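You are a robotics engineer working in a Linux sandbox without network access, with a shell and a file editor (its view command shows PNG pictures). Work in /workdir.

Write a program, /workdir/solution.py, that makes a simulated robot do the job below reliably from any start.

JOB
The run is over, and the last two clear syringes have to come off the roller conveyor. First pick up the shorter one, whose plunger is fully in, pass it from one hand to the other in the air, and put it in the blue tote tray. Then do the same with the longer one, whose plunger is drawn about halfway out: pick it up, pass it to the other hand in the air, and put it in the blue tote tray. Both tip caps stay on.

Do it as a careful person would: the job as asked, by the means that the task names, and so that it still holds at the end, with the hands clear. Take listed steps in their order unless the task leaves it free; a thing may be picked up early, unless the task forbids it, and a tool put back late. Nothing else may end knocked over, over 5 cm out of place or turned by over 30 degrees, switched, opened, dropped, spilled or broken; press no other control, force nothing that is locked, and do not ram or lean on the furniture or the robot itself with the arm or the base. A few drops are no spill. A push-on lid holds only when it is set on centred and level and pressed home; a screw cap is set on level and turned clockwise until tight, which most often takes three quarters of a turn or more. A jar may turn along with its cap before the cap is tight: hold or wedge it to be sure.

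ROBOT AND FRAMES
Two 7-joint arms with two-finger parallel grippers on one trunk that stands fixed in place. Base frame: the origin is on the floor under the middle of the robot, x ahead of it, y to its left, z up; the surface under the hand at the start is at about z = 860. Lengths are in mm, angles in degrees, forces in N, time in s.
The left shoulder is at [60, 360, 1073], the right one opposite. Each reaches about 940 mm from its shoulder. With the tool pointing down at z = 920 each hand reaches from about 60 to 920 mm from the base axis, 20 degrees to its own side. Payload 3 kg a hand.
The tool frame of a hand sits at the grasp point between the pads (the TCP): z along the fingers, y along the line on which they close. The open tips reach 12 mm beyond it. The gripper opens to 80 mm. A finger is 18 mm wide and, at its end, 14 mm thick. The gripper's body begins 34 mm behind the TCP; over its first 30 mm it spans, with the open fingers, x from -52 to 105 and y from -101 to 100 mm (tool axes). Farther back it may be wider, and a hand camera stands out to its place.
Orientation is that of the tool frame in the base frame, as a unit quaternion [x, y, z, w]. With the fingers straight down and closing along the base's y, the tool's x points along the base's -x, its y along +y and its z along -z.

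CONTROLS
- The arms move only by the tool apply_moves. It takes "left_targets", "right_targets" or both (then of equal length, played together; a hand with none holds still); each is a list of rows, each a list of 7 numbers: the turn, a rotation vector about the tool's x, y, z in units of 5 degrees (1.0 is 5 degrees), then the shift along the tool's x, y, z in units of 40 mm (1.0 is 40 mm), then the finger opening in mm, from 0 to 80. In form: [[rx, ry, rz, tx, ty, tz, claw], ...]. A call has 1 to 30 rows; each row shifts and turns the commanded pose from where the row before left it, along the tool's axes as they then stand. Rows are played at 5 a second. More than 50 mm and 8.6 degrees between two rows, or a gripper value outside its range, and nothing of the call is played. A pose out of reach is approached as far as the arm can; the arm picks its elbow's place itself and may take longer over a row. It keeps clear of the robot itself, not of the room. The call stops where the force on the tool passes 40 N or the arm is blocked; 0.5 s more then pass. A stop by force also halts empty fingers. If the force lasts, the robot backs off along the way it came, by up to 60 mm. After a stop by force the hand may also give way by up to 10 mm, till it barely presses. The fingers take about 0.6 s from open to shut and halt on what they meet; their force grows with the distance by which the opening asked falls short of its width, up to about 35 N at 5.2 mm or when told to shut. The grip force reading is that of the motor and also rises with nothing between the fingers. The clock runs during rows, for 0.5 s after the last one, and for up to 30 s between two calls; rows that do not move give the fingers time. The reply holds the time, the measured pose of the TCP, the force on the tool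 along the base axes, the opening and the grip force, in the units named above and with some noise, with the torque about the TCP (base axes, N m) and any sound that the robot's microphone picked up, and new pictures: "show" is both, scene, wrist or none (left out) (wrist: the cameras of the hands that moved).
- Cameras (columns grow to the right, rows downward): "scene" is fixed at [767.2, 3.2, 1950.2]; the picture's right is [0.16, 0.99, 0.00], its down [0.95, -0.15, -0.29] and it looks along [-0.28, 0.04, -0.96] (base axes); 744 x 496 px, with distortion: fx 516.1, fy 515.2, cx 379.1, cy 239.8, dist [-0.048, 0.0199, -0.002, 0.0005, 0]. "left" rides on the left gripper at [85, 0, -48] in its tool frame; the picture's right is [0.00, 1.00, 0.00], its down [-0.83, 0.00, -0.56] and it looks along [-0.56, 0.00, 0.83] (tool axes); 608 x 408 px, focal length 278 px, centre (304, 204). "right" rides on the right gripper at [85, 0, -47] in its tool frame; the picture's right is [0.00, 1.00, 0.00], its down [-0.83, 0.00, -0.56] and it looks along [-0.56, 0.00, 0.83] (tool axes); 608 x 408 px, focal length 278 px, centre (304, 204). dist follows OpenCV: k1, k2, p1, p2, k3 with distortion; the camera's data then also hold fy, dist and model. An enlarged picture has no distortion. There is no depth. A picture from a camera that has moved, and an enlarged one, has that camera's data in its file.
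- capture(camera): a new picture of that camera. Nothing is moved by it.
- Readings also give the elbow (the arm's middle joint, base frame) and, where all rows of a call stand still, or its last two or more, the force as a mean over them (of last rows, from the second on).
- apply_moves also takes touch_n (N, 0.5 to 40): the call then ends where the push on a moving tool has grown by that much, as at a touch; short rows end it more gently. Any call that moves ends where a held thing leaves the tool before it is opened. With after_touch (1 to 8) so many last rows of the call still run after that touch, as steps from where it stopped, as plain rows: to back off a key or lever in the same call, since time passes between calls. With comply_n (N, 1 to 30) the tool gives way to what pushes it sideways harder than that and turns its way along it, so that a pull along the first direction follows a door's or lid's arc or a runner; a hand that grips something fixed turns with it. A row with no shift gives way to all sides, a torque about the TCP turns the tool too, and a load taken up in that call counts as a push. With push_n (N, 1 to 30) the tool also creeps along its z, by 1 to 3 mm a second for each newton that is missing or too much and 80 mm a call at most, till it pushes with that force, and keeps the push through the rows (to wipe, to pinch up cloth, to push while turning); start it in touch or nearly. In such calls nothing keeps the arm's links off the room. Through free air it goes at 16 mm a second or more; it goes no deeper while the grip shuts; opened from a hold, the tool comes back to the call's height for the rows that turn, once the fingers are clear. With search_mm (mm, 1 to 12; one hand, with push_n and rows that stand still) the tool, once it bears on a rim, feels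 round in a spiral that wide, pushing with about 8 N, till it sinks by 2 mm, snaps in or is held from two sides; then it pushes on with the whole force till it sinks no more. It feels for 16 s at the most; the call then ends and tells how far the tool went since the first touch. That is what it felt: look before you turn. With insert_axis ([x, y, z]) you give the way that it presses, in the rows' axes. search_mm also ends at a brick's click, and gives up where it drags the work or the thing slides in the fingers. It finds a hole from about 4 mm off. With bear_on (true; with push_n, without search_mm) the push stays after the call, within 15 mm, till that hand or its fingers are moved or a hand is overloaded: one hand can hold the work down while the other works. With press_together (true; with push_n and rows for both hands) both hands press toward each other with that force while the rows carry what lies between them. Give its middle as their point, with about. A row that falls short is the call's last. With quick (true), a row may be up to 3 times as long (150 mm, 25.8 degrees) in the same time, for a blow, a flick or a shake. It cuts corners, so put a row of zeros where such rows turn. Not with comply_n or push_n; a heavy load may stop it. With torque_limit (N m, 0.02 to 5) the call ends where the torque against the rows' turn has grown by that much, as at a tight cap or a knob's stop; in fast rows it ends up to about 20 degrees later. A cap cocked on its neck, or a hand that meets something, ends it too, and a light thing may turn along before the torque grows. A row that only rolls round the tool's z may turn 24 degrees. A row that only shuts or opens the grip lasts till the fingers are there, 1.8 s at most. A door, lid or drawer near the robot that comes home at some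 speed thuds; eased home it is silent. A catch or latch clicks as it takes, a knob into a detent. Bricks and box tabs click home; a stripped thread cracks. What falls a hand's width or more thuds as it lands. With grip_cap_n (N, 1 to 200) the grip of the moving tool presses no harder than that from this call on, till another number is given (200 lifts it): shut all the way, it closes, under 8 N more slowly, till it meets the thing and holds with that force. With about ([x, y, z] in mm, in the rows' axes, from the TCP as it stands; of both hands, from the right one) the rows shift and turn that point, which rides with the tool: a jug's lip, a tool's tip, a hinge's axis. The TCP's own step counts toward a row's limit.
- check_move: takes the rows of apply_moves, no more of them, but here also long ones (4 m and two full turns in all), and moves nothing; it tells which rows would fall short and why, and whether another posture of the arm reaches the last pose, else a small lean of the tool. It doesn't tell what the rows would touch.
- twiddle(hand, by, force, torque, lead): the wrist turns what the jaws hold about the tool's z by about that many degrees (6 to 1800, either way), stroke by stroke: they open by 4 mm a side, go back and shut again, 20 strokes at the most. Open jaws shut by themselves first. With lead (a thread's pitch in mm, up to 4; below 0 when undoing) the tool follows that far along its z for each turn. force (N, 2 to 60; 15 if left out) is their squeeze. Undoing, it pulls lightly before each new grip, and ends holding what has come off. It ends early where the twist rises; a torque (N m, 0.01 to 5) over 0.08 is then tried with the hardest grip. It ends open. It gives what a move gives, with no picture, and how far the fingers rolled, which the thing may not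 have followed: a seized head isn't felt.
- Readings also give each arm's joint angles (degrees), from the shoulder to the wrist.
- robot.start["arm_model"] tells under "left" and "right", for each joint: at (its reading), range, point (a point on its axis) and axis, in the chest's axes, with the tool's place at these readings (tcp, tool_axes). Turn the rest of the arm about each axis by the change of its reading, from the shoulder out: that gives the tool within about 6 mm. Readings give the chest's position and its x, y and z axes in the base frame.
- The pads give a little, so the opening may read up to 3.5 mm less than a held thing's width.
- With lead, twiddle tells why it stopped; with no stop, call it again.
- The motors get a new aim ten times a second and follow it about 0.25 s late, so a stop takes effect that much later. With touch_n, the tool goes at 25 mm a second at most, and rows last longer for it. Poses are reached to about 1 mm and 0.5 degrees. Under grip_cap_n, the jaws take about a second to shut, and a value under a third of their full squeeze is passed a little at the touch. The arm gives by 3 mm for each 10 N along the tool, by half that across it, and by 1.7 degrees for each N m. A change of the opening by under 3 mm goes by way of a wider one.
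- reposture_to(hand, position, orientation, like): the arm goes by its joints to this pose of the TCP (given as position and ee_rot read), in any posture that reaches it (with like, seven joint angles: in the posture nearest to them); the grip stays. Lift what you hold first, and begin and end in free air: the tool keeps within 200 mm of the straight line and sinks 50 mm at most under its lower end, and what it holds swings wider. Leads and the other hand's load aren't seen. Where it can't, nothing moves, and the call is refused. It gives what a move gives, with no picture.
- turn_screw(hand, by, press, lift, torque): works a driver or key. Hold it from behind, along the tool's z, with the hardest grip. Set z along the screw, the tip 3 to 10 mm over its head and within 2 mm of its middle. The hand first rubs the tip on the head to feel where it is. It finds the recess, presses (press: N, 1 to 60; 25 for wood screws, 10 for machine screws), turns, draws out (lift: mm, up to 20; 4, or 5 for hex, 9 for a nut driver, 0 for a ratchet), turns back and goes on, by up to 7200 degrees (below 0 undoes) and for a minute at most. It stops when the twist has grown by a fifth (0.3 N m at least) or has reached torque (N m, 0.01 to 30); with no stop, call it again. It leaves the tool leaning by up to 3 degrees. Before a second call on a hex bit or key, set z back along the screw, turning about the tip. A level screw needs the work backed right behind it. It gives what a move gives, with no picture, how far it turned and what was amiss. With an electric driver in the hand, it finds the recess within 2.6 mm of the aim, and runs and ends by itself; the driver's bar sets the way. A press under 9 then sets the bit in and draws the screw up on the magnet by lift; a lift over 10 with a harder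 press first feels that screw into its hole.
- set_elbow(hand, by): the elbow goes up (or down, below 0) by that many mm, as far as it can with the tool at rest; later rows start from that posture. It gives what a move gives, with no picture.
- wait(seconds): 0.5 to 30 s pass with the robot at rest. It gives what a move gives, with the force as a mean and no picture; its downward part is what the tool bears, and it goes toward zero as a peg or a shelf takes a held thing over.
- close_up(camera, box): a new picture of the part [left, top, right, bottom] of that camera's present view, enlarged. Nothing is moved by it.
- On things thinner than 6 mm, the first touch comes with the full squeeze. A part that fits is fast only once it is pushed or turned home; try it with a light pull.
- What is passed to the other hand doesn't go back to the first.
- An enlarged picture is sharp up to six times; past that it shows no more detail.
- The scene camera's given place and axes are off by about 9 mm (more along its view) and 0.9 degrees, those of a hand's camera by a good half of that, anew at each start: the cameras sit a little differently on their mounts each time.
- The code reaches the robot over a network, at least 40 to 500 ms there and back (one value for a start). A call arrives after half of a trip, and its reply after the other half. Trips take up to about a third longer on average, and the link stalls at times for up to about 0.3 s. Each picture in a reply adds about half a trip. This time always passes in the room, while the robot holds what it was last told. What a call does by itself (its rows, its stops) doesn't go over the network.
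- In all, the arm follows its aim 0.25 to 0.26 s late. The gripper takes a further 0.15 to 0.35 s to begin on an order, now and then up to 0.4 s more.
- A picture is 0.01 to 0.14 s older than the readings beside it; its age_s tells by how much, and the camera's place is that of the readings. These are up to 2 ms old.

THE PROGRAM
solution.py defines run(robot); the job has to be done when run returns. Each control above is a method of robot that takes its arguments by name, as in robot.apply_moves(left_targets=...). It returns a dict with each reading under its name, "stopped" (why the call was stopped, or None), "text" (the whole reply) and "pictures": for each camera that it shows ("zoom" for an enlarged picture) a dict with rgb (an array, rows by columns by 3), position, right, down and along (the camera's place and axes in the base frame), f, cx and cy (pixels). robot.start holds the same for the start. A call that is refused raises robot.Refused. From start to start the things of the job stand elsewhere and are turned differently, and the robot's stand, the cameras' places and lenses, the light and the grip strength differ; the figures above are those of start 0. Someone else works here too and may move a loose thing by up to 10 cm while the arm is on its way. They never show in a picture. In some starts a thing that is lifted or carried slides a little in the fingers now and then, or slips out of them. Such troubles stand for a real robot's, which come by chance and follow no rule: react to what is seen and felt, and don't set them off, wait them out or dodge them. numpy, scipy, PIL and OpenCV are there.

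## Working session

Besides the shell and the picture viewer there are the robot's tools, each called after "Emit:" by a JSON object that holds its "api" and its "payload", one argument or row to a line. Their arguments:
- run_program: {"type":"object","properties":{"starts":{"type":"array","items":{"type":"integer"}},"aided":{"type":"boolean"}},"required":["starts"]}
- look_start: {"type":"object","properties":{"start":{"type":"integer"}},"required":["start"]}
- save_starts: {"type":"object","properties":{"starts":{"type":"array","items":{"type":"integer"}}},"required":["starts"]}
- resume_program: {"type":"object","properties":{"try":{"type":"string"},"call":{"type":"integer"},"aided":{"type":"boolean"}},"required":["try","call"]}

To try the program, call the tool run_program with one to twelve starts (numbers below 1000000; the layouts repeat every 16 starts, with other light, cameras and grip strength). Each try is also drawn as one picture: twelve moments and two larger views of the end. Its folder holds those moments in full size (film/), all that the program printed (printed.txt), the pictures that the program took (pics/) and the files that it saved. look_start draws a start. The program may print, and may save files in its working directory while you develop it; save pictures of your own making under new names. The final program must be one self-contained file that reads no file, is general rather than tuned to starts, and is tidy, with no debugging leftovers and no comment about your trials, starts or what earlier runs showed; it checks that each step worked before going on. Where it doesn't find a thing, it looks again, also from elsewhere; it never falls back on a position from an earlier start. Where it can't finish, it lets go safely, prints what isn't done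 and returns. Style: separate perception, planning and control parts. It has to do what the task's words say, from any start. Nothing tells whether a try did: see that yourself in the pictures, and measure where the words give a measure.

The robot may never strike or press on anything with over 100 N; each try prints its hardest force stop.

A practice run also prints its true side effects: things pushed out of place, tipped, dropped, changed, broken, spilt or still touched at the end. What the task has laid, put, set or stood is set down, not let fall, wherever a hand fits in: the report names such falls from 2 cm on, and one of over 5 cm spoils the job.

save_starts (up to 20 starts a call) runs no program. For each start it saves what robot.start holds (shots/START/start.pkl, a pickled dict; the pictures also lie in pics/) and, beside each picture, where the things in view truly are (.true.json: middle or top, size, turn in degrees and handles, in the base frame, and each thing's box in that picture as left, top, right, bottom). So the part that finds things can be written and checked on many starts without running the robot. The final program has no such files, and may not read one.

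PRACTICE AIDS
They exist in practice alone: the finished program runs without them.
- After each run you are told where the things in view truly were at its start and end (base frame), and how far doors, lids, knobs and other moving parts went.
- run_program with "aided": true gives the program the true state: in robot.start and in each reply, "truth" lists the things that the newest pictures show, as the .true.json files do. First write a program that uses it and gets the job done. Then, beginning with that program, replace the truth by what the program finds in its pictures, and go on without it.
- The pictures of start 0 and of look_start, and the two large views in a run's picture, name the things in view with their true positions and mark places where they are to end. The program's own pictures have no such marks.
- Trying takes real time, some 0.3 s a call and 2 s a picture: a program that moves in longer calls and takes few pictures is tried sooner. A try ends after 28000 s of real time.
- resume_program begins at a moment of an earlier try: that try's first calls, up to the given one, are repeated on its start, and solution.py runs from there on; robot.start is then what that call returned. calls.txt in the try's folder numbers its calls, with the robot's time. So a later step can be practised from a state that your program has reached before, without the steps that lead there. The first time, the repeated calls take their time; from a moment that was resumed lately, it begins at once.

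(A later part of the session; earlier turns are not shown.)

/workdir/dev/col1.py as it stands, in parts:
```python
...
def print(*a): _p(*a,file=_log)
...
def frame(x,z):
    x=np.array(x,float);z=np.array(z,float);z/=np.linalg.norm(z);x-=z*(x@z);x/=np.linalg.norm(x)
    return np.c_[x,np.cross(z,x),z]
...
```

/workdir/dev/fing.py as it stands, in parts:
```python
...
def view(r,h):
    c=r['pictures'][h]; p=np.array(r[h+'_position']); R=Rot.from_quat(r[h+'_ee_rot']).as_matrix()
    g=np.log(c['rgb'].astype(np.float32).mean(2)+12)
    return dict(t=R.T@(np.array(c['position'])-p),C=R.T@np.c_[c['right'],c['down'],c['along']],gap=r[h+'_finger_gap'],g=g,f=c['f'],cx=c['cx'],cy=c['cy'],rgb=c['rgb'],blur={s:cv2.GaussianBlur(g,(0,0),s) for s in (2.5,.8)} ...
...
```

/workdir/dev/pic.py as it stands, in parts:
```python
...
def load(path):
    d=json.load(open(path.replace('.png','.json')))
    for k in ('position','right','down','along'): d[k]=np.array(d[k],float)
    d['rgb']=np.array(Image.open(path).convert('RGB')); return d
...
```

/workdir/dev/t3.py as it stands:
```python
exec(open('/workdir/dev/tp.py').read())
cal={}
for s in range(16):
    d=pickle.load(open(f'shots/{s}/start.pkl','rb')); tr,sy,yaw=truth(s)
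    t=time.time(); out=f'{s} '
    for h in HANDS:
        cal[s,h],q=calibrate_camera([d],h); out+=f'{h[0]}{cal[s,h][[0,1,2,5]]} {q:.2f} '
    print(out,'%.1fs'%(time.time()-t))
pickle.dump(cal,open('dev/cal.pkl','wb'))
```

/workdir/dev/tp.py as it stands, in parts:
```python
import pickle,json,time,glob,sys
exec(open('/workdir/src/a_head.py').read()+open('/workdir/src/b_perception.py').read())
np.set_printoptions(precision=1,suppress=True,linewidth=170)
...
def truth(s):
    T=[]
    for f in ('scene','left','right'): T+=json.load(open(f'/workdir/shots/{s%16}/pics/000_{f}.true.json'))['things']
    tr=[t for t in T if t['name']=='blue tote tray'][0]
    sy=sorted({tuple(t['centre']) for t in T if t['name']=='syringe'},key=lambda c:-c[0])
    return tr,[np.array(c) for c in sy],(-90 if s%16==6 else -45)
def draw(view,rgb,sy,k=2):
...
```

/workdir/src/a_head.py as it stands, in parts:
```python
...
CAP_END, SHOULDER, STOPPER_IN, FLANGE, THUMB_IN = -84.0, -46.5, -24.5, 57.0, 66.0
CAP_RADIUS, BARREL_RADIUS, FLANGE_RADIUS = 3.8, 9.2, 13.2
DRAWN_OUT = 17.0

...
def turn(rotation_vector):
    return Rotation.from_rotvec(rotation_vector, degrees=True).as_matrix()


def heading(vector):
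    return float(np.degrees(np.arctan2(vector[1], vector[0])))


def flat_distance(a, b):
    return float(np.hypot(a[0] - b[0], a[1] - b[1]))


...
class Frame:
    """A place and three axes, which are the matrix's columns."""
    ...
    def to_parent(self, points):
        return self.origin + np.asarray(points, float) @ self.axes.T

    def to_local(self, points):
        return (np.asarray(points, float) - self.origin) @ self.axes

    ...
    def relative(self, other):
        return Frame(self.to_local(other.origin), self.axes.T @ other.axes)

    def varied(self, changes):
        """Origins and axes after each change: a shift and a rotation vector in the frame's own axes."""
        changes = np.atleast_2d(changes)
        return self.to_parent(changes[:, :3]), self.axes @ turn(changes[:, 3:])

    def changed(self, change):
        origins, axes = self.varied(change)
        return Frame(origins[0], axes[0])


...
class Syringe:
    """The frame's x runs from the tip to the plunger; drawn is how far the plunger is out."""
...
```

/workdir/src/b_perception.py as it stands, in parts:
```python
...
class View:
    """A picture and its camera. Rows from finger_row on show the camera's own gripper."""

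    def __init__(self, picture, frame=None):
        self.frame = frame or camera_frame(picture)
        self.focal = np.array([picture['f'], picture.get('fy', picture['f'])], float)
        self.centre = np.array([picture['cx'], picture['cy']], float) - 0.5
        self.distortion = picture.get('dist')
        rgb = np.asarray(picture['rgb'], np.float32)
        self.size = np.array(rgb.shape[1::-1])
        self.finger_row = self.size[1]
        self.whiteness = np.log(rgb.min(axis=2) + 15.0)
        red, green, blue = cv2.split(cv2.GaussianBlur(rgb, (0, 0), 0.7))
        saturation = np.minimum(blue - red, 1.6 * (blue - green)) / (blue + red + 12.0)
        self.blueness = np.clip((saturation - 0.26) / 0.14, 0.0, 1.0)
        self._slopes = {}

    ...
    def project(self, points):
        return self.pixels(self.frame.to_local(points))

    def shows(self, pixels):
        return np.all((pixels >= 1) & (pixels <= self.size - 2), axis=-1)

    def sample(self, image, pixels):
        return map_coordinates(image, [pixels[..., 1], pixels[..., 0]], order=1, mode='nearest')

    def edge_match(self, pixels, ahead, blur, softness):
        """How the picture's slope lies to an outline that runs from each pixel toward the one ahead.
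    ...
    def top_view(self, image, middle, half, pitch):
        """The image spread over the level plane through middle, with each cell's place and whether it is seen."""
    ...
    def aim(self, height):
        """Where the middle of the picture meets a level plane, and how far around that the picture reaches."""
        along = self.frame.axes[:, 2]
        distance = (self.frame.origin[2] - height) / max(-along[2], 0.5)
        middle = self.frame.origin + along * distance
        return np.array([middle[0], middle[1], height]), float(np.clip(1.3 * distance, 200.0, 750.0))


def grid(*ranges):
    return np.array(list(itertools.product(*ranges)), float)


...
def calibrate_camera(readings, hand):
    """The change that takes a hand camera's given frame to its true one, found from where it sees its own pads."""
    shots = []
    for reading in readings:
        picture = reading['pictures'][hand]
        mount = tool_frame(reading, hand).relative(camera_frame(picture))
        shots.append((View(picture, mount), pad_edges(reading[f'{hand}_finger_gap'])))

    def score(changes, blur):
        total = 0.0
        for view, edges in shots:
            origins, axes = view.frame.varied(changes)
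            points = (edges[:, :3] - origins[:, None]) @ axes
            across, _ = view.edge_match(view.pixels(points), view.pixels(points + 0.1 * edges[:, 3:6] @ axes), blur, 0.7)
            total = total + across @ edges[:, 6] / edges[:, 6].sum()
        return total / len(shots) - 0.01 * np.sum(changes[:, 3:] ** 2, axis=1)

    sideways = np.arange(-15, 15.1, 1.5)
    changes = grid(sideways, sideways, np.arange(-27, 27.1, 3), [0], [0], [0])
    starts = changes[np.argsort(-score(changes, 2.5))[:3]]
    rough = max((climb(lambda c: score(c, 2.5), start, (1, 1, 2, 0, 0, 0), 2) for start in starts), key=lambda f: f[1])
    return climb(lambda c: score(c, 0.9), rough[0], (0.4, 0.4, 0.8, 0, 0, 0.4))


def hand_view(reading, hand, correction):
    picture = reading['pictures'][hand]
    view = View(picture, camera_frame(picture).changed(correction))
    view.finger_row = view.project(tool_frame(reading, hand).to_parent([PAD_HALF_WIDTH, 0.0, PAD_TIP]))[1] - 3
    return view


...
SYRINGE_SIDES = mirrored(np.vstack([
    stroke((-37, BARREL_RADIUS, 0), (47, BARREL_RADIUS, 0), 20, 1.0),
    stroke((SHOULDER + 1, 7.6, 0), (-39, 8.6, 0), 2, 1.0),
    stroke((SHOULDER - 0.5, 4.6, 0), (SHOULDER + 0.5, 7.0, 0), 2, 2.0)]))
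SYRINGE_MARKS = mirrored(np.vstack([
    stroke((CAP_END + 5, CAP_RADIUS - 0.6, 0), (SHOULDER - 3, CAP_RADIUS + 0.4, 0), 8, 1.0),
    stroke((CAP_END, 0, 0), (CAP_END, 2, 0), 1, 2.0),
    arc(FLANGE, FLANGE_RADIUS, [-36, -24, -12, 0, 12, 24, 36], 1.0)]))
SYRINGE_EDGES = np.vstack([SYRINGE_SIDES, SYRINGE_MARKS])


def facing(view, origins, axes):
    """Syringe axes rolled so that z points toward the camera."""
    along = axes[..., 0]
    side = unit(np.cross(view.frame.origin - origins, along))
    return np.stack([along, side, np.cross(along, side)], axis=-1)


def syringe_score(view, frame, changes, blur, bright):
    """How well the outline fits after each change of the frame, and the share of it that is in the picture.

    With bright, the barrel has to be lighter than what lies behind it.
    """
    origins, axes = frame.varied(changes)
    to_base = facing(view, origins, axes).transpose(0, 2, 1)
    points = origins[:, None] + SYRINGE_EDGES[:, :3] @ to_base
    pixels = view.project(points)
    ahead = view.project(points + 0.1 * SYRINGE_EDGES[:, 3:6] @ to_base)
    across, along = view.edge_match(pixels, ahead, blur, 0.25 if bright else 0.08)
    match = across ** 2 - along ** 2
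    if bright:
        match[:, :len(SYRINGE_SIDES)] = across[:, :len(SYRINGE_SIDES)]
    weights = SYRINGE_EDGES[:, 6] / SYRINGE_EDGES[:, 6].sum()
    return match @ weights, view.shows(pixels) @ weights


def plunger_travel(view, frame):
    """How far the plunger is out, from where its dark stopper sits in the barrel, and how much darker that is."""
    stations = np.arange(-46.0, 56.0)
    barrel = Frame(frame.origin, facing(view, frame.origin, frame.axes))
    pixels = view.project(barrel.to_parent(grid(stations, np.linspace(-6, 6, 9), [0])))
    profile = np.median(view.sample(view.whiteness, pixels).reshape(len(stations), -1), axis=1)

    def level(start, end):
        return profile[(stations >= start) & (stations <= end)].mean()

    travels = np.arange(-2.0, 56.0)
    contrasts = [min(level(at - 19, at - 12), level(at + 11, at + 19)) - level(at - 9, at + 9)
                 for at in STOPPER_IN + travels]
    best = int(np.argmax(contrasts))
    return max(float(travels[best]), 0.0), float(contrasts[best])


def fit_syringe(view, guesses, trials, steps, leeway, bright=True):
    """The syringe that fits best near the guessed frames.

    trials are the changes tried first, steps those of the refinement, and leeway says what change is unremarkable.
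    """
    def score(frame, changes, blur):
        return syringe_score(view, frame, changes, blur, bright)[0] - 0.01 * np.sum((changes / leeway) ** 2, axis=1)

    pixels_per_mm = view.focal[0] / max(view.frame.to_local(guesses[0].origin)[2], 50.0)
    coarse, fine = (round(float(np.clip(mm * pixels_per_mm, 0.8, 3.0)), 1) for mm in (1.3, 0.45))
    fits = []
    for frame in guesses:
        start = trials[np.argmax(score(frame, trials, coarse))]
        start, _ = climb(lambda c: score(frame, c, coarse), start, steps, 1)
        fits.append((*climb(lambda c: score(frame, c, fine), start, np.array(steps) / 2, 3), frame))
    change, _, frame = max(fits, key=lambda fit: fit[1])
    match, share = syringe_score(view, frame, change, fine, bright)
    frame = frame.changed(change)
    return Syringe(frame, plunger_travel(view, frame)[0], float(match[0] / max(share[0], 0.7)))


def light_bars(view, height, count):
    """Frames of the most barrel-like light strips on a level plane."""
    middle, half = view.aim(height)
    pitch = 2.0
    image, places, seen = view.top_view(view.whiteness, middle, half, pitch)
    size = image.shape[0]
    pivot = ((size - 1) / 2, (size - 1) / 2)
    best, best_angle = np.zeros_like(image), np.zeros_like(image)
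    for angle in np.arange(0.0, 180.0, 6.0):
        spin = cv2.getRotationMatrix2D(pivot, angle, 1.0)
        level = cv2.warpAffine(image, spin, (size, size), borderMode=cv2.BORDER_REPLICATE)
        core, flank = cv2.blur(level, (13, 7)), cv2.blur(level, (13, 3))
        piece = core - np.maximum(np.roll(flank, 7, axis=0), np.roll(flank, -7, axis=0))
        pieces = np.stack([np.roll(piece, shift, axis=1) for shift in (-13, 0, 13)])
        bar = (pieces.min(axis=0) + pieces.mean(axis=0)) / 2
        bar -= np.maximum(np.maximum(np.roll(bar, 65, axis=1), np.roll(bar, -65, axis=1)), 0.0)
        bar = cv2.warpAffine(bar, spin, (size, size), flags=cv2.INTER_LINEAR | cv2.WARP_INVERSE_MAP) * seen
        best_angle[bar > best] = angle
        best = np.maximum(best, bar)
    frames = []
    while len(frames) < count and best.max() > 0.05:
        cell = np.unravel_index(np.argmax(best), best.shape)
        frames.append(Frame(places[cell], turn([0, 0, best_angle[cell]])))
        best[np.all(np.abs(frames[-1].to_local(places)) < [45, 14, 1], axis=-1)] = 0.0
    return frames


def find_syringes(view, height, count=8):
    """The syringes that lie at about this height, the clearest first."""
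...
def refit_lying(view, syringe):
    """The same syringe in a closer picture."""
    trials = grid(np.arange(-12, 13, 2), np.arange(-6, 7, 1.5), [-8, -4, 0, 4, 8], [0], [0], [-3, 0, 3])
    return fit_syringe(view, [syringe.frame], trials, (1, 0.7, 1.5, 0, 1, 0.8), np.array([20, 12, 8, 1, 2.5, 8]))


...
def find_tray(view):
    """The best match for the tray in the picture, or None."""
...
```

```bash
cd /workdir; cat > dev/t4.py <<'E'
exec(open('/workdir/dev/tp.py').read())
cal=pickle.load(open('dev/cal.pkl','rb'))
ims=[]
for s in range(16):
    d=pickle.load(open(f'shots/{s}/start.pkl','rb')); tr,sy,yaw=truth(s)
    for h in ('scene','right','left'):
        v=View(d['pictures'][h]) if h=='scene' else hand_view(d,h,cal[s,h])
        t=time.time(); F=find_syringes(v,885.) if h!='left' else []; t1=time.time()-t; T=find_tray(v); t2=time.time()-t-t1
        out=f'{s} {h[0]} '
        for f in F:
            k=int(np.argmin([flat_distance(f.frame.origin,c) for c in sy])); e=f.frame.origin-sy[k]
            da=(heading(f.frame.axes[:,0])-yaw+180)%360-180
            out+= (f'[{"SL"[k]} {e[0]:.0f},{e[1]:.0f},{e[2]:.0f} a{da:.0f} d{f.drawn:.0f} q{f.quality:.2f}]' if np.linalg.norm(e[:2])<70 else f'[FALSE q{f.quality:.2f}]')
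        if T: e=T.frame.origin[:2]-tr['centre'][:2]; out+=f' T {e[0]:.0f},{e[1]:.0f} a{(heading(T.frame.axes[:,0])-tr["yaw"])%180-90:.0f} q{T.quality:.2f}'
        print(out, '%.1f %.1f'%(t1,t2) if s==0 else '')
        cv2.imwrite(f'/tmp/f_{s}_{h}.png',draw(v,d['pictures'][h]['rgb'],F+([T] if T else []),1)[...,::-1])
E
python dev/t4.py
```

```text
0 s [FALSE q0.63][FALSE q0.61][FALSE q0.60][FALSE q0.60][FALSE q0.60][FALSE q0.59][FALSE q0.58][FALSE q0.48] T 3,6 a-0 q0.73 2.5 0.5
0 r [FALSE q0.54][FALSE q0.50][S 31,39,2 a-178 d38 q0.49][FALSE q0.48][FALSE q0.47][S -30,-30,-3 a179 d55 q0.43][FALSE q0.41][L 28,50,-4 a1 d0 q0.38] T -3,-0 a-1 q0.38 1.6 0.4
0 l  T -5,5 a0 q0.85 0.0 0.4
1 s [FALSE q0.55][FALSE q0.52][FALSE q0.51][FALSE q0.51][FALSE q0.51][FALSE q0.51][FALSE q0.50][FALSE q0.50] T -22,-7 a1 q0.76 
1 r [FALSE q0.52][S -61,-27,14 a0 d18 q0.52][FALSE q0.50][S -41,-6,13 a0 d6 q0.49][FALSE q0.48][S 29,45,-2 a1 d33 q0.47][FALSE q0.46] 
1 l  T 41,3 a90 q0.34 
2 s [FALSE q0.82][FALSE q0.69][FALSE q0.65][FALSE q0.61][FALSE q0.61][FALSE q0.60][FALSE q0.59][FALSE q0.59] T 14,-13 a0 q0.50 
2 r [FALSE q0.51][S 31,42,-22 a-178 d8 q0.50][FALSE q0.47][FALSE q0.46][FALSE q0.46][L -29,-40,-4 a180 d50 q0.42][L 48,17,-3 a0 d53 q0.38][FALSE q0.33] 
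2 l  T -5,3 a0 q0.53 
3 s [FALSE q0.60][FALSE q0.59][FALSE q0.59][FALSE q0.58][FALSE q0.57][FALSE q0.57][FALSE q0.56][FALSE q0.49] T 5,-2 a0 q0.76 
3 r [FALSE q0.51][FALSE q0.48][FALSE q0.48][S 32,46,-10 a-177 d11 q0.47][FALSE q0.46][L 23,51,9 a-1 d0 q0.44][FALSE q0.41][L -38,-24,-6 a-1 d22 q0.39] T 3,-2 a-0 q0.39 
3 l  T -3,5 a0 q0.43 
4 s [FALSE q0.65][FALSE q0.64][L -35,-27,-2 a-180 d6 q0.64][FALSE q0.64][FALSE q0.63][L 31,40,-1 a180 d0 q0.63][S 32,38,-0 a-179 d21 q0.61][FALSE q0.47] T 4,-5 a-1 q0.70 
4 r [S -2,3,-0 a0 d8 q0.74][FALSE q0.51][FALSE q0.49][S 34,33,-3 a180 d27 q0.49][FALSE q0.49][S -30,-35,-6 a-180 d49 q0.44][FALSE q0.42][L 34,36,-4 a178 d30 q0.38] 
4 l  T 1,13 a0 q0.45 
5 s [FALSE q0.62][FALSE q0.62][FALSE q0.62][L -42,-27,6 a180 d0 q0.61][FALSE q0.60][FALSE q0.60][FALSE q0.60][FALSE q0.59] T 1,-2 a-1 q0.75 
5 r [FALSE q0.49][S 20,50,10 a-0 d32 q0.49][FALSE q0.48][FALSE q0.47][S -41,-20,1 a-0 d34 q0.42][FALSE q0.39][L 28,45,-3 a0 d0 q0.39] T 2,-4 a-0 q0.40 
5 l  T -0,5 a-0 q0.63 
6 s [FALSE q0.55][FALSE q0.55][FALSE q0.54][FALSE q0.54][FALSE q0.54][FALSE q0.53][FALSE q0.53][FALSE q0.51] T 15,-15 a-1 q0.56 
6 r [FALSE q0.51][FALSE q0.50][FALSE q0.50][FALSE q0.47][FALSE q0.47][FALSE q0.47][FALSE q0.45][S 47,23,14 a-0 d25 q0.43] T 1,-5 a0 q0.85 
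6 l  T -2,4 a-0 q0.86 
7 s [FALSE q0.84][FALSE q0.73][FALSE q0.66][FALSE q0.65][FALSE q0.64][FALSE q0.64][FALSE q0.63][FALSE q0.57] T 6,9 a0 q0.85 
7 r [FALSE q0.49][FALSE q0.49][FALSE q0.49][FALSE q0.48][FALSE q0.48][FALSE q0.47][FALSE q0.47][L -52,-12,-6 a179 d55 q0.37] T -2,-1 a0 q0.63 
7 l  T 5,6 a0 q0.42 
8 s [FALSE q0.61][FALSE q0.59][L -40,-18,5 a-180 d55 q0.57][FALSE q0.56][FALSE q0.55][FALSE q0.55][FALSE q0.48][FALSE q0.47] T 0,8 a-0 q0.87 
8 r [FALSE q0.53][FALSE q0.49][S 10,54,-2 a-176 d54 q0.49][FALSE q0.48][FALSE q0.48][S -45,-24,-0 a-0 d27 q0.47][FALSE q0.45][L -45,-27,-18 a180 d25 q0.42] T -3,-3 a-0 q0.50 
8 l  T -5,1 a0 q0.46 
9 s [FALSE q0.64][FALSE q0.64][FALSE q0.64][FALSE q0.63][FALSE q0.63][L -39,-19,4 a180 d4 q0.63][FALSE q0.63][FALSE q0.37] T -1,7 a-1 q0.90 
9 r [FALSE q0.46][S -48,-23,1 a-0 d17 q0.46][FALSE q0.45][FALSE q0.45][S -8,62,7 a-2 d7 q0.45][L 18,49,5 a-0 d0 q0.44][FALSE q0.39][L -45,-28,-16 a180 d1 q0.39] T -4,-5 a1 q0.32 
9 l  T -3,3 a0 q0.70 
10 s [FALSE q0.59][FALSE q0.57][FALSE q0.53][FALSE q0.53][FALSE q0.52][FALSE q0.52][FALSE q0.51][FALSE q0.49] T -7,2 a-1 q0.45 
10 r [S 3,3,-1 a0 d13 q0.70][S 41,33,-5 a179 d45 q0.48][FALSE q0.45][FALSE q0.43][S -25,-32,-5 a178 d43 q0.39] T 1,-4 a0 q0.40 
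10 l  T 3,6 a-0 q0.48 
11 s [FALSE q0.61][FALSE q0.57][FALSE q0.56][FALSE q0.56][FALSE q0.53][FALSE q0.52][FALSE q0.52][FALSE q0.52] T 2,-3 a0 q0.71 
11 r [S -1,2,6 a-0 d9 q0.70][FALSE q0.47][S 39,28,-1 a180 d30 q0.47][FALSE q0.46][S -26,-40,-3 a179 d50 q0.45][FALSE q0.45][FALSE q0.44][L 42,28,-4 a179 d33 q0.40] T 2,-4 a0 q0.41 
11 l  T -4,5 a-0 q0.39 
12 s [FALSE q0.66][FALSE q0.64][FALSE q0.63][FALSE q0.63][FALSE q0.62][FALSE q0.62][FALSE q0.62][FALSE q0.44] T 14,-6 a0 q0.68 
12 r [FALSE q0.52][FALSE q0.51][S 38,26,-7 a180 d48 q0.50][S -34,-35,-2 a-180 d4 q0.48][FALSE q0.48][FALSE q0.46][L 35,32,-3 a180 d9 q0.43][L -69,4,-3 a-2 d13 q0.36] T -1,-3 a-0 q0.46 
12 l  T -7,2 a0 q0.83 
13 s [FALSE q0.53][FALSE q0.51][L 32,49,-4 a180 d0 q0.51][L -36,-17,-3 a-179 d36 q0.50][FALSE q0.50][FALSE q0.48][FALSE q0.46][FALSE q0.44] T 6,10 a-0 q0.91 
13 r [FALSE q0.60][FALSE q0.52][FALSE q0.51][S -50,-16,-8 a-176 d55 q0.51][FALSE q0.49][L 45,23,-6 a-4 d35 q0.49][FALSE q0.48][FALSE q0.45] T -3,-3 a1 q0.83 
13 l  T -4,2 a0 q0.64 
14 s [FALSE q0.67][FALSE q0.66][FALSE q0.66][FALSE q0.65][FALSE q0.65][FALSE q0.65][FALSE q0.64][FALSE q0.64] T -24,78 a2 q0.33 
14 r [S -0,0,-4 a-0 d11 q0.76][FALSE q0.55][FALSE q0.53][FALSE q0.51][FALSE q0.49][FALSE q0.49][S 35,35,-5 a-180 d34 q0.46] 
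14 l  T -3,9 a1 q0.44 
15 s [FALSE q0.53][FALSE q0.52][FALSE q0.51][FALSE q0.51][FALSE q0.51][L -40,-17,-10 a179 d30 q0.50][L 23,55,-8 a180 d3 q0.50] T -1,-1 a0 q0.71 
15 r [S -5,-2,-6 a-0 d12 q0.76][FALSE q0.57][FALSE q0.53][FALSE q0.52][FALSE q0.50][FALSE q0.48][S 27,35,-5 a-180 d35 q0.48] 
15 l  T -1,5 a0 q0.40 
```

```bash
cd /workdir; cat > dev/t5.py <<'E'
exec(open('/workdir/dev/tp.py').read())
rows=[]
for s in (2,7,12,6,13,9):
    d=pickle.load(open(f'shots/{s}/start.pkl','rb')); tr,sy,yaw=truth(s)
    row=[]
    for h in ('scene','right'):
        v=View(d['pictures'][h]); rgb=d['pictures'][h]['rgb'].astype(np.float32)
        W=np.maximum(2*rgb.min(2)-rgb.max(2),0)
        mid=(sy[0]+sy[1])/2
        a=v.top_view(rgb,mid,150,1.5)[0]; b=v.top_view(np.dstack([W]*3),mid,150,1.5)[0]
        row+=[a,b]
    rows.append(np.hstack(row))
M=np.hstack([np.vstack(rows[:3]),np.vstack(rows[3:])])
cv2.imwrite('/tmp/m.png',M[...,::-1])
E
python dev/t5.py
```

```text
[ WARN:0@1.436] global loadsave.cpp:1063 imwrite_ Unsupported depth image for selected encoder is fallbacked to CV_8U.
```

View /tmp/m.png

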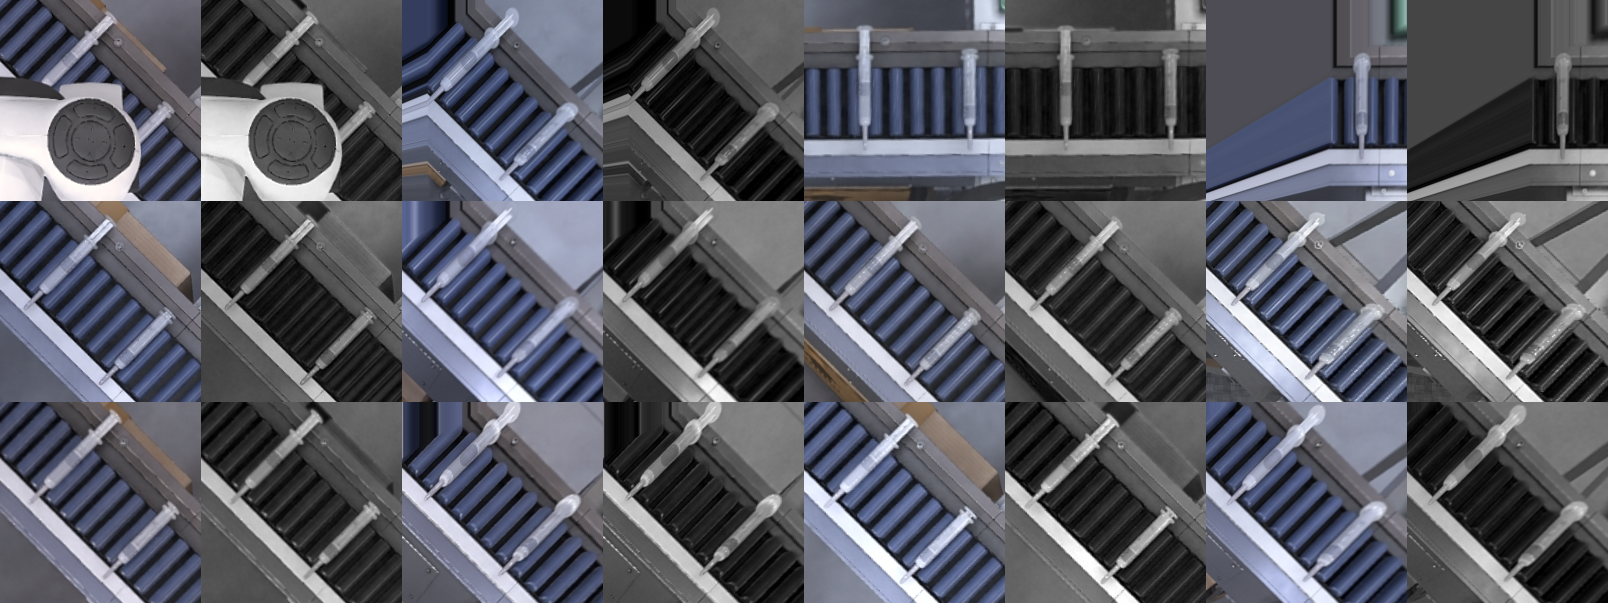

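```bash
cd /workdir; python - <<'E'
p='src/b_perception.py'; s=open(p).read()
s=s.replace("def __init__(self, picture, frame=None):","def __init__(self, picture, frame=None, colour_penalty=1.0):")
s=s.replace("""        self.whiteness = np.log(rgb.min(axis=2) + 15.0)
        red, green, blue = cv2.split(cv2.GaussianBlur(rgb, (0, 0), 0.7))
""","""        smooth = cv2.GaussianBlur(rgb, (0, 0), 0.6)
        self.whiteness = np.log(np.maximum(smooth.min(axis=2) - colour_penalty * np.ptp(smooth, axis=2), 0.0) + 30.0)
        red, green, blue = cv2.split(smooth)
""")
s=s.replace("View(picture, mount), pad","View(picture, mount, colour_penalty=0.0), pad").replace("blur, 0.7)\n","blur, 0.5)\n")
open(p,'w').write(s)
E
cp dev/cal.pkl /tmp/cal_old.pkl; python dev/t3.py >/dev/null; python - <<'E'
import pickle,numpy as np
a=pickle.load(open('/tmp/cal_old.pkl','rb'));b=pickle.load(open('/workdir/dev/cal.pkl','rb'))
print(np.abs(np.array([a[k]-b[k] for k in a])).max(0))
E
sed -i "s/for h in ('scene','right','left')/for h in ('scene','right')/; s/if T: e=/if 0: e=/" dev/t4.py; python dev/t4.py | sed 's/\[FALSE q/[F/g'
```

```text
[0.1  0.05 0.1  0.   0.   0.1 ]
0 s [L 4,12,-12 a-0 d32 q0.65][S 3,13,-11 a0 d0 q0.64][F0.55][F0.50][F0.50][F0.46] 2.1 0.3
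0 r [S 0,5,-1 a0 d7 q0.73][F0.58][F0.57][F0.54] 1.1 0.3
1 s [L -15,-17,2 a0 d31 q0.73][S -14,-14,2 a0 d0 q0.72][F0.51][F0.39][F0.38] 
1 r [S 3,3,-0 a0 d3 q0.77][F0.55][F0.52][F0.49][F0.48] 
2 s [L 12,-9,-7 a-178 d29 q0.58][F0.50][F0.49][F0.47][F0.47] 
2 r [L -3,-2,-2 a-1 d34 q0.74][S -2,-1,-2 a-1 d2 q0.73][F0.40][F0.38][F0.38][F0.37][F0.37][F0.36] 
3 s [L 9,-15,-4 a-0 d32 q0.71][S 12,-11,-4 a-0 d0 q0.61][F0.53][F0.51][F0.50][F0.43] 
3 r [L 2,3,3 a-0 d33 q0.75][S 2,1,4 a0 d3 q0.72][F0.43][F0.35][F0.34][F0.32][F0.32] 
4 s [L -0,-6,-10 a-1 d32 q0.64][S 1,-4,-7 a-1 d0 q0.63][F0.59][L -36,-27,-1 a-180 d10 q0.57][F0.56][F0.34] 
4 r [S -3,3,0 a-0 d8 q0.73][F0.57][F0.54][F0.53][F0.39] 
5 s [L -8,-12,-11 a-1 d32 q0.71][S -4,-8,-2 a-1 d0 q0.70][F0.49][F0.49][F0.46][F0.41][F0.39] 
5 r [S -1,4,4 a-0 d5 q0.76][F0.56][F0.54][F0.49][F0.47][F0.39][F0.37] 
6 s [L 20,-10,-10 a-1 d32 q0.67][S 20,-11,-7 a-0 d0 q0.65][F0.61][F0.51][F0.49][F0.48][F0.45] 
6 r [S 6,1,0 a0 d3 q0.68][F0.45][F0.43][F0.42][F0.42][F0.40][F0.40][F0.39] 
7 s [L 3,6,0 a-0 d31 q0.66][S 2,7,-7 a-0 d0 q0.65][F0.51][F0.48][F0.46][F0.43] 
7 r [L -1,3,2 a-0 d34 q0.67][S 2,0,-2 a-0 d4 q0.66][F0.44][F0.43][F0.42][F0.41][F0.40][F0.40] 
8 s [L -3,1,-5 a-0 d32 q0.70][S -0,3,-2 a-0 d0 q0.69][F0.67][F0.53][F0.37] 
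8 r [L -1,2,-1 a-0 d33 q0.78][S -0,1,-2 a-0 d3 q0.75][F0.44][F0.42][F0.42][F0.40][F0.38] 
9 s [L -2,3,1 a-0 d29 q0.69][S -5,7,-3 a-0 d0 q0.64][F0.54][F0.53][F0.51] 
9 r [L -3,3,2 a-0 d34 q0.77][S -2,1,-0 a0 d5 q0.74][F0.45][F0.40][F0.38][F0.37][F0.34] 
10 s [L -13,-7,-2 a-0 d33 q0.66][S -9,-8,-4 a-1 d0 q0.63][F0.58][F0.53][F0.51][F0.47][F0.44] 
10 r [S 3,4,-1 a0 d13 q0.70][F0.54][F0.46] 
11 s [L 5,-7,-8 a0 d32 q0.71][S 5,-5,-6 a-0 d2 q0.69][F0.67][F0.53][F0.52][F0.47][F0.47] 
11 r [L 4,-4,-2 a0 d36 q0.70][S -0,2,5 a-0 d10 q0.70][F0.52] 
12 s [L 7,-5,-8 a-0 d32 q0.67][S 7,-4,-6 a-0 d0 q0.67][F0.58][F0.50][F0.48][F0.34] 
12 r [L -3,2,0 a-0 d34 q0.78][S -4,1,1 a-0 d7 q0.76][F0.57][F0.52] 
13 s [L 3,6,-9 a-1 d32 q0.70][S 5,7,-6 a-0 d0 q0.69][F0.45][F0.41][F0.39][F0.39] 
13 r [L 1,1,-0 a0 d33 q0.77][F0.48][F0.47][F0.47][F0.47][F0.46][S 17,65,-19 a-177 d41 q0.46][F0.45] 
14 s [S -26,-5,-5 a0 d0 q0.65][L -28,-8,-9 a-1 d32 q0.64][F0.57][F0.49][F0.49][F0.47][F0.44] 
14 r [S -1,1,-3 a0 d10 q0.74][F0.55][F0.54][F0.51] 
15 s [L 6,3,-6 a1 d31 q0.74][S 5,5,-6 a1 d0 q0.73][F0.55][F0.53][F0.53][F0.48] 
15 r [S -6,-1,-5 a-0 d12 q0.74][F0.54][F0.52][F0.45] 
```

```bash
cd /workdir; cat > dev/t6.py <<'E'
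exec(open('/workdir/dev/tp.py').read())
cal=pickle.load(open('dev/cal.pkl','rb'))
def parts(view,f):
    frame=f.frame; ppm=view.focal[0]/view.frame.to_local(frame.origin)[2]; blur=round(float(np.clip(.45*ppm,.8,3)),1)
    F=Frame(frame.origin,facing(view,frame.origin,frame.axes)); E=SYRINGE_EDGES
    a,b=view.edge_match(view.project(F.to_parent(E[:,:3])),view.project(F.to_parent(E[:,:3]+.1*E[:,3:6])),blur,.25)
    m=a*a-b*b; n=len(SYRINGE_SIDES); m[:n]=a[:n]; S=m[:n].reshape(2,-1); M=m[n:].reshape(2,-1)
    def lev(u,v): return view.sample(view.whiteness,view.project(F.to_parent(grid(u,v,[0])))).reshape(len(u),-1).mean(1)
    u=np.arange(-40,36,4.); c=lev(u,[-5,0,5]); con=np.median(c-np.maximum(lev(u,[13,17,21,25]),lev(u,[-13,-17,-21,-25])))
    sh=(lev([-43,-40],[-6,6]).mean()-lev([-52,-55],[-7.5,7.5]).mean())
    return [f.quality,S[:,:20].mean(1).min(),S[:,22:].mean(1).min(),M[:,:8].mean(1).min(),M[:,9:].mean(),con,plunger_travel(view,frame)[1],sh]
R=[]
def add(v,sy,yaw,tag):
    for f in find_syringes(v,885.):
        e=min(flat_distance(f.frame.origin,c) for c in sy); da=(heading(f.frame.axes[:,0])-yaw+180)%360-180
        R.append((e<35 and abs(da)<5,tag,parts(v,f)))
for s in range(16):
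    d=pickle.load(open(f'shots/{s}/start.pkl','rb')); tr,sy,yaw=truth(s)
    add(View(d['pictures']['scene']),sy,yaw,f's{s}'); add(hand_view(d,'right',cal[s,'right']),sy,yaw,f'r{s}'); add(hand_view(d,'left',cal[s,'left']),sy,yaw,f'l{s}')
    for p in glob.glob(f'runs/009_start{s}/hover?.pkl'): add(hand_view(pickle.load(open(p,'rb')),'right',cal[s,'right']),sy,yaw,f'h{s}')
pickle.dump(R,open('/tmp/R.pkl','wb'))
np.set_printoptions(precision=2)
T=np.array([r[2] for r in R if r[0]]);F=np.array([r[2] for r in R if not r[0]])
print('q sides shoulder cap flange contrast stopper step',len(T),len(F))
for p in (0,5,50): print('T',p,np.percentile(T,p,axis=0))
for p in (50,90,97,100): print('F',p,np.percentile(F,p,axis=0))
for r in sorted([r for r in R if not r[0]],key=lambda r:-(r[2][0]+min(r[2][2],.6)*.5+min(r[2][5],.5)*.5))[:10]: print(r[1],np.array(r[2]))
print()
for r in sorted([r for r in R if r[0]],key=lambda r:(r[2][0]+min(r[2][2],.6)*.5+min(r[2][5],.5)*.5))[:6]: print(r[1],np.array(r[2]))
E
python dev/t6.py
```

```text
q sides shoulder cap flange contrast stopper step 68 255
T 0 [0.61 0.62 0.57 0.11 0.01 0.67 0.06 0.88]
T 5 [0.64 0.76 0.67 0.4  0.07 0.75 0.12 0.92]
T 50 [0.72 0.88 0.8  0.52 0.5  0.91 0.18 1.24]
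F 50 [0.47 0.45 0.08 0.08 0.14 0.34 0.02 0.24]
F 90 [0.55 0.8  0.35 0.63 0.61 0.72 0.12 0.56]
F 97 [0.58 0.85 0.53 0.73 0.77 0.85 0.21 0.9 ]
F 100 [0.67 0.89 0.88 0.83 0.83 1.63 1.19 1.79]
s11 [ 0.67  0.79  0.44  0.6   0.11  0.7  -0.01  0.46]
s8 [0.67 0.73 0.37 0.45 0.   0.77 0.   0.65]
s6 [ 0.61  0.82  0.4   0.79  0.02  0.81 -0.01  0.38]
l2 [0.5  0.66 0.61 0.11 0.3  0.58 0.01 1.01]
s6 [0.48 0.61 0.63 0.01 0.26 0.67 0.06 0.64]
l2 [0.56 0.74 0.43 0.02 0.27 0.66 0.12 0.91]
s2 [ 0.58  0.89  0.38 -0.01 -0.06  0.81  0.17  0.44]
l7 [ 0.47  0.54  0.85 -0.    0.39  0.6   0.    0.83]
s15 [0.55 0.52 0.43 0.83 0.1  0.77 0.01 0.52]
l5 [0.57 0.66 0.39 0.57 0.19 0.64 0.01 0.73]

s3 [0.61 0.88 0.76 0.11 0.3  0.81 0.25 1.07]
s9 [0.64 0.93 0.57 0.36 0.02 1.02 0.17 0.97]
s4 [0.63 0.9  0.77 0.39 0.07 0.85 0.15 0.88]
s10 [0.63 0.83 0.76 0.46 0.23 0.7  0.17 1.01]
s0 [0.64 0.88 0.8  0.4  0.13 0.95 0.18 1.03]
s4 [0.64 0.91 0.77 0.42 0.07 0.88 0.15 0.98]
```

```bash
cd /workdir; python - <<'E'
p='src/b_perception.py'; s=open(p).read()
old=s[s.index("def syringe_score("):s.index("def plunger_travel(")]
new='''def outline_match(view, frame, changes, blur, bright):
    """For each change of the frame, how well each outline point fits, and whether it is in the picture.

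    With bright, the barrel has to be lighter than what lies behind it.
    """
    origins, axes = frame.varied(changes)
    to_base = facing(view, origins, axes).transpose(0, 2, 1)
    points = origins[:, None] + SYRINGE_EDGES[:, :3] @ to_base
    pixels = view.project(points)
    ahead = view.project(points + 0.1 * SYRINGE_EDGES[:, 3:6] @ to_base)
    across, along = view.edge_match(pixels, ahead, blur, 0.25 if bright else 0.08)
    match = across ** 2 - along ** 2
    if bright:
        match[:, :len(SYRINGE_SIDES)] = across[:, :len(SYRINGE_SIDES)]
    return match, view.shows(pixels)


'''
s=s.replace(old,new)
s=s.replace("""SYRINGE_EDGES = np.vstack([SYRINGE_SIDES, SYRINGE_MARKS])
""","""SYRINGE_EDGES = np.vstack([SYRINGE_SIDES, SYRINGE_MARKS])
SYRINGE_WEIGHTS = SYRINGE_EDGES[:, 6] / SYRINGE_EDGES[:, 6].sum()
SHOULDER_POINTS = np.flatnonzero(np.abs(SYRINGE_EDGES[:, 0] - SHOULDER) < 1).reshape(2, -1)
""")
s=s.replace("""        return syringe_score(view, frame, changes, blur, bright)[0] - 0.01 * np.sum((changes / leeway) ** 2, axis=1)
""","""        match, _ = outline_match(view, frame, changes, blur, bright)
        return match @ SYRINGE_WEIGHTS - 0.01 * np.sum((changes / leeway) ** 2, axis=1)
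""")
old=s[s.index("    match, share = syringe_score("):s.index("def light_bars(")]
new='''    (match,), (seen,) = outline_match(view, frame, change, fine, bright)
    frame = frame.changed(change)
    drawn, stopper = plunger_travel(view, frame)
    shoulder = match[SHOULDER_POINTS].mean(axis=1).min()
    quality = match @ SYRINGE_WEIGHTS / max(seen @ SYRINGE_WEIGHTS, 0.7)
    return Syringe(frame, drawn, float(quality * np.clip(shoulder / 0.6, 0.3, 1) * np.clip(stopper / 0.08, 0.5, 1)))


'''
s=s.replace(old,new)
open(p,'w').write(s)
p='src/a_head.py'; s=open(p).read().replace("DRAWN_OUT = 17.0","DRAWN_OUT = 21.0"); open(p,'w').write(s)
E
cat > dev/t7.py <<'E'
exec(open('/workdir/dev/tp.py').read())
cal=pickle.load(open('dev/cal.pkl','rb'))
for s in (0,3,6,7,9,13):
    tr,sy,yaw=truth(s); 
    for k in (0,1):
        G=Frame(sy[k],turn([0,0,yaw]))
        v=hand_view(pickle.load(open(f'runs/009_start{s}/hover{k}.pkl','rb')),'right',cal[s,'right'])
        t=time.time(); F=find_syringes(v,885.,5); t=time.time()-t; f=min(F,key=lambda f:flat_distance(f.frame.origin,sy[k]))
        f=refit_lying(v,f)
        r=pickle.load(open(f'runs/009_start{s}/near{k}.pkl','rb')); v=hand_view(r,'right',cal[s,'right']); g=refit_lying(v,f)
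        def e(f): R=G.relative(f.frame); return f'{R.origin} yaw {heading(R.axes[:,0]):.1f} pitch {np.degrees(R.axes[2,0]):.1f} d{f.drawn:.0f} q{f.quality:.2f}'
        print(s,k,e(f),'|',e(g),[round(x.quality,2) for x in F],'%.1f'%t)
E
python dev/t7.py; grep -n "in right\|in left\|^seat\|^grip" runs/008_start12/log.txt | head -24 | cut -c1-90
```

```text
5:      in right [20.92  2.42 19.62] 45.0 90
9:grip right 0 17.7 None [-0.4, 0.1, -1.3] [2.0, 1.9, 1.3]
10:      in right [21.25 -0.36 10.93] 45.0 90
13:seat None 17.8 [-0.6, -0.1, 3.5] [760.1, -286.2, 904.2]
14:      in right [21.45 -0.02  6.13] 45.0 90
16:grip right 0 17.4 None [-0.5, -0.5, 0.9] [0.5, -0.8, 3.8]
17:      in right [21.67 -0.44  5.98] 45.0 90
21:      in right [22.06  0.21  7.91] 46.0 93
24:      in right [21.02  0.06  9.91] 47.0 94
28:      in right [21.3   0.36 12.1 ] -99.0 90
31:      in right [21.3   0.48 12.9 ] -99.0 90
34:      in right [21.2   0.48 12.7 ] -99.0 90
36:grip left 0 16.9 None [-0.2, -0.4, 0.0] [0.2, -0.2, 1.2]
37:      in left [-13.3   -0.12  -6.1 ] -99.0 90
39:grip right 45 45.4 None [0.9, -0.3, 0.0] [-0.3, -1.1, 0.3]
40:      in left [-13.3    0.28  -6.1 ] -99.0 90
43:      in left [-13.3    0.28  -6.1 ] -99.0 90
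47:      in left [-12.88  -0.22  -6.05] -146.0 81
50:      in left [-13.15   0.05  -6.26] -147.0 80
53:      in left [-13.11  -0.67  -6.9 ] -145.0 84
57:grip left 35 35.2 None [-0.1, 0.1, 0.1] [-0.3, -0.5, 0.1]
58:      in left [-13.26   2.91   3.1 ] -140.0 93
71:      in right [21.18  1.91 22.29] -135.0 90
74:grip right 0 17.5 None [1.3, 0.6, 0.2] [-1.0, 1.3, 0.4]Traceback (most recent call last):
  File "/workdir/dev/t7.py", line 8, in <module>
    t=time.time(); F=find_syringes(v,885.,5); t=time.time()-t; f=min(F,key=lambda f:flat_distance(f.frame.origin,sy[k]))
                                                                 ~~~^^^^^^^^^^^^^^^^^^^^^^^^^^^^^^^^^^^^^^^^^^^^^^^^^^^^
ValueError: min() iterable argument is empty
```

```bash
cd /workdir; cat > /tmp/d.py <<'E'
exec(open('/workdir/dev/tp.py').read())
cal=pickle.load(open('dev/cal.pkl','rb'))
s=0;k=0
tr,sy,yaw=truth(s)
r=pickle.load(open(f'runs/009_start{s}/hover{k}.pkl','rb'))
v=hand_view(r,'right',cal[s,'right']); print(v.finger_row,v.aim(885.))
B=light_bars(v,885.,5); print([(b.origin-sy[k],heading(b.axes[:,0])) for b in B])
G=Frame(sy[k],turn([0,0,yaw])); f=refit_lying(v,Syringe(G,0,0)); print(f, plunger_travel(v,f.frame))
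m,_=outline_match(v,f.frame,np.zeros(6),.8,True); print(m[0][SHOULDER_POINTS],SHOULDER_POINTS)
E
python /tmp/d.py
```

```text
279.2669693290071 (array([ 759.2, -302.8,  885. ]), 310.06829669755416)
[(array([122.2, 124.1,  -5. ]), 138.0), (array([144.2, 148.1,  -5. ]), 138.0), (array([ 86.2, 116.1,  -5. ]), 138.0), (array([68.2, 90.1, -5. ]), 132.0), (array([-141.8, -141.9,   -5. ]), 132.0)]
Syringe(frame=Frame(origin=array([ 735.1, -280.1,  889.6]), axes=array([[ 0.7,  0.7,  0. ],
       [-0.7,  0.7, -0. ],
       [-0. ,  0. ,  1. ]])), drawn=0.0, quality=0.7786736443517321) (0.0, 0.23600006103515625)
[[1.  0.9]
 [0.9 0.9]] [[22 23]
 [46 47]]
```

```bash
cd /workdir; python - <<'E'
p='src/b_perception.py'; s=open(p).read()
s=s.replace("""        bar = (pieces.min(axis=0) + pieces.mean(axis=0)) / 2
        bar -= np.maximum(np.maximum(np.roll(bar, 65, axis=1), np.roll(bar, -65, axis=1)), 0.0)
        bar = cv2.warpAffine(bar, spin, (size, size), flags=cv2.INTER_LINEAR | cv2.WARP_INVERSE_MAP) * seen
""","""        bar = (pieces.min(axis=0) + pieces.mean(axis=0)) / 2 * cv2.warpAffine(seen.astype(np.float32), spin, (size, size))
        bar -= 0.7 * np.maximum(np.maximum(np.roll(bar, 65, axis=1), np.roll(bar, -65, axis=1)), 0.0)
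        bar = cv2.warpAffine(bar, spin, (size, size), flags=cv2.INTER_LINEAR | cv2.WARP_INVERSE_MAP)
""")
open(p,'w').write(s)
E
python dev/t7.py
```

```text
Traceback (most recent call last):
  File "/workdir/dev/t7.py", line 8, in <module>
    t=time.time(); F=find_syringes(v,885.,5); t=time.time()-t; f=min(F,key=lambda f:flat_distance(f.frame.origin,sy[k]))
                                                                 ~~~^^^^^^^^^^^^^^^^^^^^^^^^^^^^^^^^^^^^^^^^^^^^^^^^^^^^
ValueError: min() iterable argument is empty
```

```bash
cd /workdir; cat >> /tmp/d.py <<'E'
mid,half=v.aim(885.); im,pl,seen=v.top_view(v.whiteness,mid,half,2.0)
cv2.imwrite('/tmp/m.png',np.hstack([np.clip((im-3.3)*110,0,255),seen*255]).astype(np.uint8))
E
python /tmp/d.py | head -2
```

```text
279.2669693290071 (array([ 759.2, -302.8,  885. ]), 310.06829669755416)
[(array([122.2, 124.1,  -5. ]), 138.0), (array([144.2, 148.1,  -5. ]), 138.0), (array([ 86.2, 116.1,  -5. ]), 138.0), (array([68.2, 90.1, -5. ]), 132.0), (array([-141.8, -141.9,   -5. ]), 132.0)]
```

View /tmp/m.png

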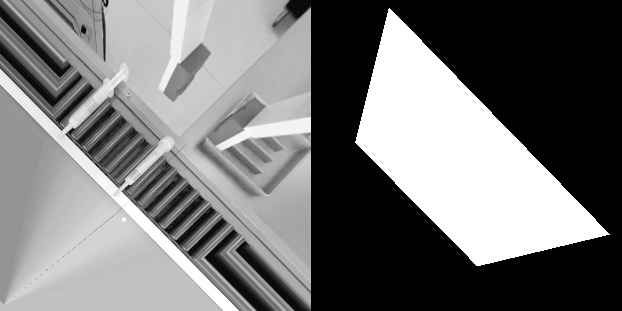

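```bash
cd /workdir; python - <<'E'
p='src/b_perception.py'; s=open(p).read()
s=s.replace("view.top_view(view.whiteness, middle, half, pitch)","view.top_view(np.exp(view.whiteness), middle, half, pitch)")
s=s.replace("""        core, flank = cv2.blur(level, (13, 7)), cv2.blur(level, (13, 3))
        piece = core - np.maximum(np.roll(flank, 7, axis=0), np.roll(flank, -7, axis=0))
""","""        core, flank = cv2.blur(level, (13, 7)), cv2.blur(level, (13, 7))
        piece = (core - np.maximum(np.roll(flank, 9, axis=0), np.roll(flank, -9, axis=0))) / (core + 100.0)
""").replace("""        core, flank = cv2.blur(level, (13, 7)), cv2.blur(level, (13, 7))
        piece = (core - np.maximum(np.roll(flank, 9, axis=0), np.roll(flank, -9, axis=0))) / (core + 100.0)
""","""        strip = cv2.blur(level, (13, 7))
        piece = (strip - np.maximum(np.roll(strip, 9, axis=0), np.roll(strip, -9, axis=0))) / (strip + 100.0)
""").replace("best.max() > 0.05","best.max() > 0.02")
open(p,'w').write(s)
E
python dev/t7.py;  python dev/t4.py | sed 's/\[FALSE q/[F/g; s/ [-0-9]*,[-0-9]*,[-0-9]* a[-0-9]*//g' | paste - - | tr -s '\t ' ' '
```

```text
0 0 [-0.7  0.7 -0.1] yaw 0.4 pitch -1.2 d0 q0.78 | [ 0.5  0.3 -2.7] yaw 0.4 pitch 0.2 d1 q0.86 [0.77, 0.75] 1.2
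0 1 [-0.3  1.1  0.3] yaw 0.4 pitch -0.7 d33 q0.80 | [-0.   0.  -1.6] yaw 0.3 pitch -0.2 d35 q0.88 [0.8, 0.68] 0.8
3 0 [3.  1.8 1.8] yaw -0.0 pitch -0.5 d0 q0.75 | [0.6 1.6 1.2] yaw 0.1 pitch 0.1 d1 q0.89 [0.75, 0.73] 1.1
3 1 [1.7 0.3 1.1] yaw -0.1 pitch -0.4 d33 q0.77 | [0.6 0.2 1.1] yaw -0.0 pitch 0.0 d35 q0.90 [0.77] 1.2
6 0 [ 1.7 -0.7 -0.6] yaw 0.5 pitch -0.6 d0 q0.70 | [ 0.3 -0.9 -0.6] yaw 0.4 pitch -0.7 d0 q0.85 [0.7, 0.68] 0.9
6 1 [ 1.2 -2.   1.9] yaw 0.4 pitch -0.9 d32 q0.73 | [ 1.2 -1.4 -1.5] yaw 0.4 pitch -0.0 d35 q0.86 [0.72, 0.63] 0.7
7 0 [ 0.8  1.  -2.2] yaw -0.0 pitch -0.1 d0 q0.69 | [-0.9  0.5  0.3] yaw -0.1 pitch -0.2 d1 q0.83 [0.69, 0.67] 0.8
7 1 [-0.6 -0.2  0.1] yaw -0.2 pitch -0.4 d34 q0.74 | [-0.6  0.3 -0.8] yaw -0.1 pitch -0.4 d35 q0.85 [0.36] 1.2
9 0 [ 0.6  0.1 -1.3] yaw 0.1 pitch -0.9 d0 q0.75 | [ 0.5 -0.4 -0.4] yaw 0.1 pitch -0.9 d2 q0.90 [0.75, 0.75] 1.1
9 1 [-0.2 -0.7 -0.2] yaw -0.0 pitch -0.6 d33 q0.78 | [ 0.1 -0.6 -0. ] yaw -0.0 pitch -0.9 d35 q0.77 [0.78] 1.3
13 0 [ 1.1  0.3 -1.3] yaw 0.1 pitch -0.9 d0 q0.78 | [ 2.1  0.2 -2.1] yaw 0.2 pitch 0.5 d2 q0.86 [0.78, 0.74] 1.0
13 1 [ 0.7 -0.1 -0.8] yaw 0.1 pitch -0.2 d33 q0.80 | [ 1.4 -0.2 -1.7] yaw 0.2 pitch 0.1 d35 q0.82 [0.8] 1.2
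0 s [L d32 q0.65][S d0 q0.64] 2.3 0.5 0 r [S d7 q0.73] 1.7 0.4
1 s [L d31 q0.74][S d0 q0.72] 1 r [S d4 q0.77] 
2 s [L d29 q0.39] 2 r [L d34 q0.75][S d2 q0.73] 
3 s [L d32 q0.71][S d0 q0.61] 3 r [L d34 q0.75][S d3 q0.72] 
4 s [L d32 q0.64][S d0 q0.63] 4 r [S d8 q0.73] 
5 s [L d32 q0.71][S d0 q0.70] 5 r [S d5 q0.76] 
6 s [L d32 q0.67][S d0 q0.65][F0.37] 6 r [S d3 q0.68] 
7 s [L d31 q0.66][S d0 q0.65] 7 r [L d34 q0.67][S d4 q0.66] 
8 s [L d32 q0.70][S d0 q0.69] 8 r [L d33 q0.78][S d3 q0.75] 
9 s [L d29 q0.69][S d0 q0.66] 9 r [L d34 q0.77][S d5 q0.74] 
10 s [L d33 q0.66][S d0 q0.63] 10 r [S d13 q0.70] 
11 s [L d32 q0.71][S d2 q0.69] 11 r [S d10 q0.70][L d36 q0.50] 
12 s [S d0 q0.67][L d32 q0.67] 12 r [S d7 q0.76][L d34 q0.69] 
13 s [L d32 q0.70][S d0 q0.69] 13 r [L d33 q0.77][S d1 q0.68] 
14 s [S d0 q0.65][L d32 q0.64] 14 r [S d10 q0.74] 
15 s [S d0 q0.73] 15 r [S d12 q0.74] 
```

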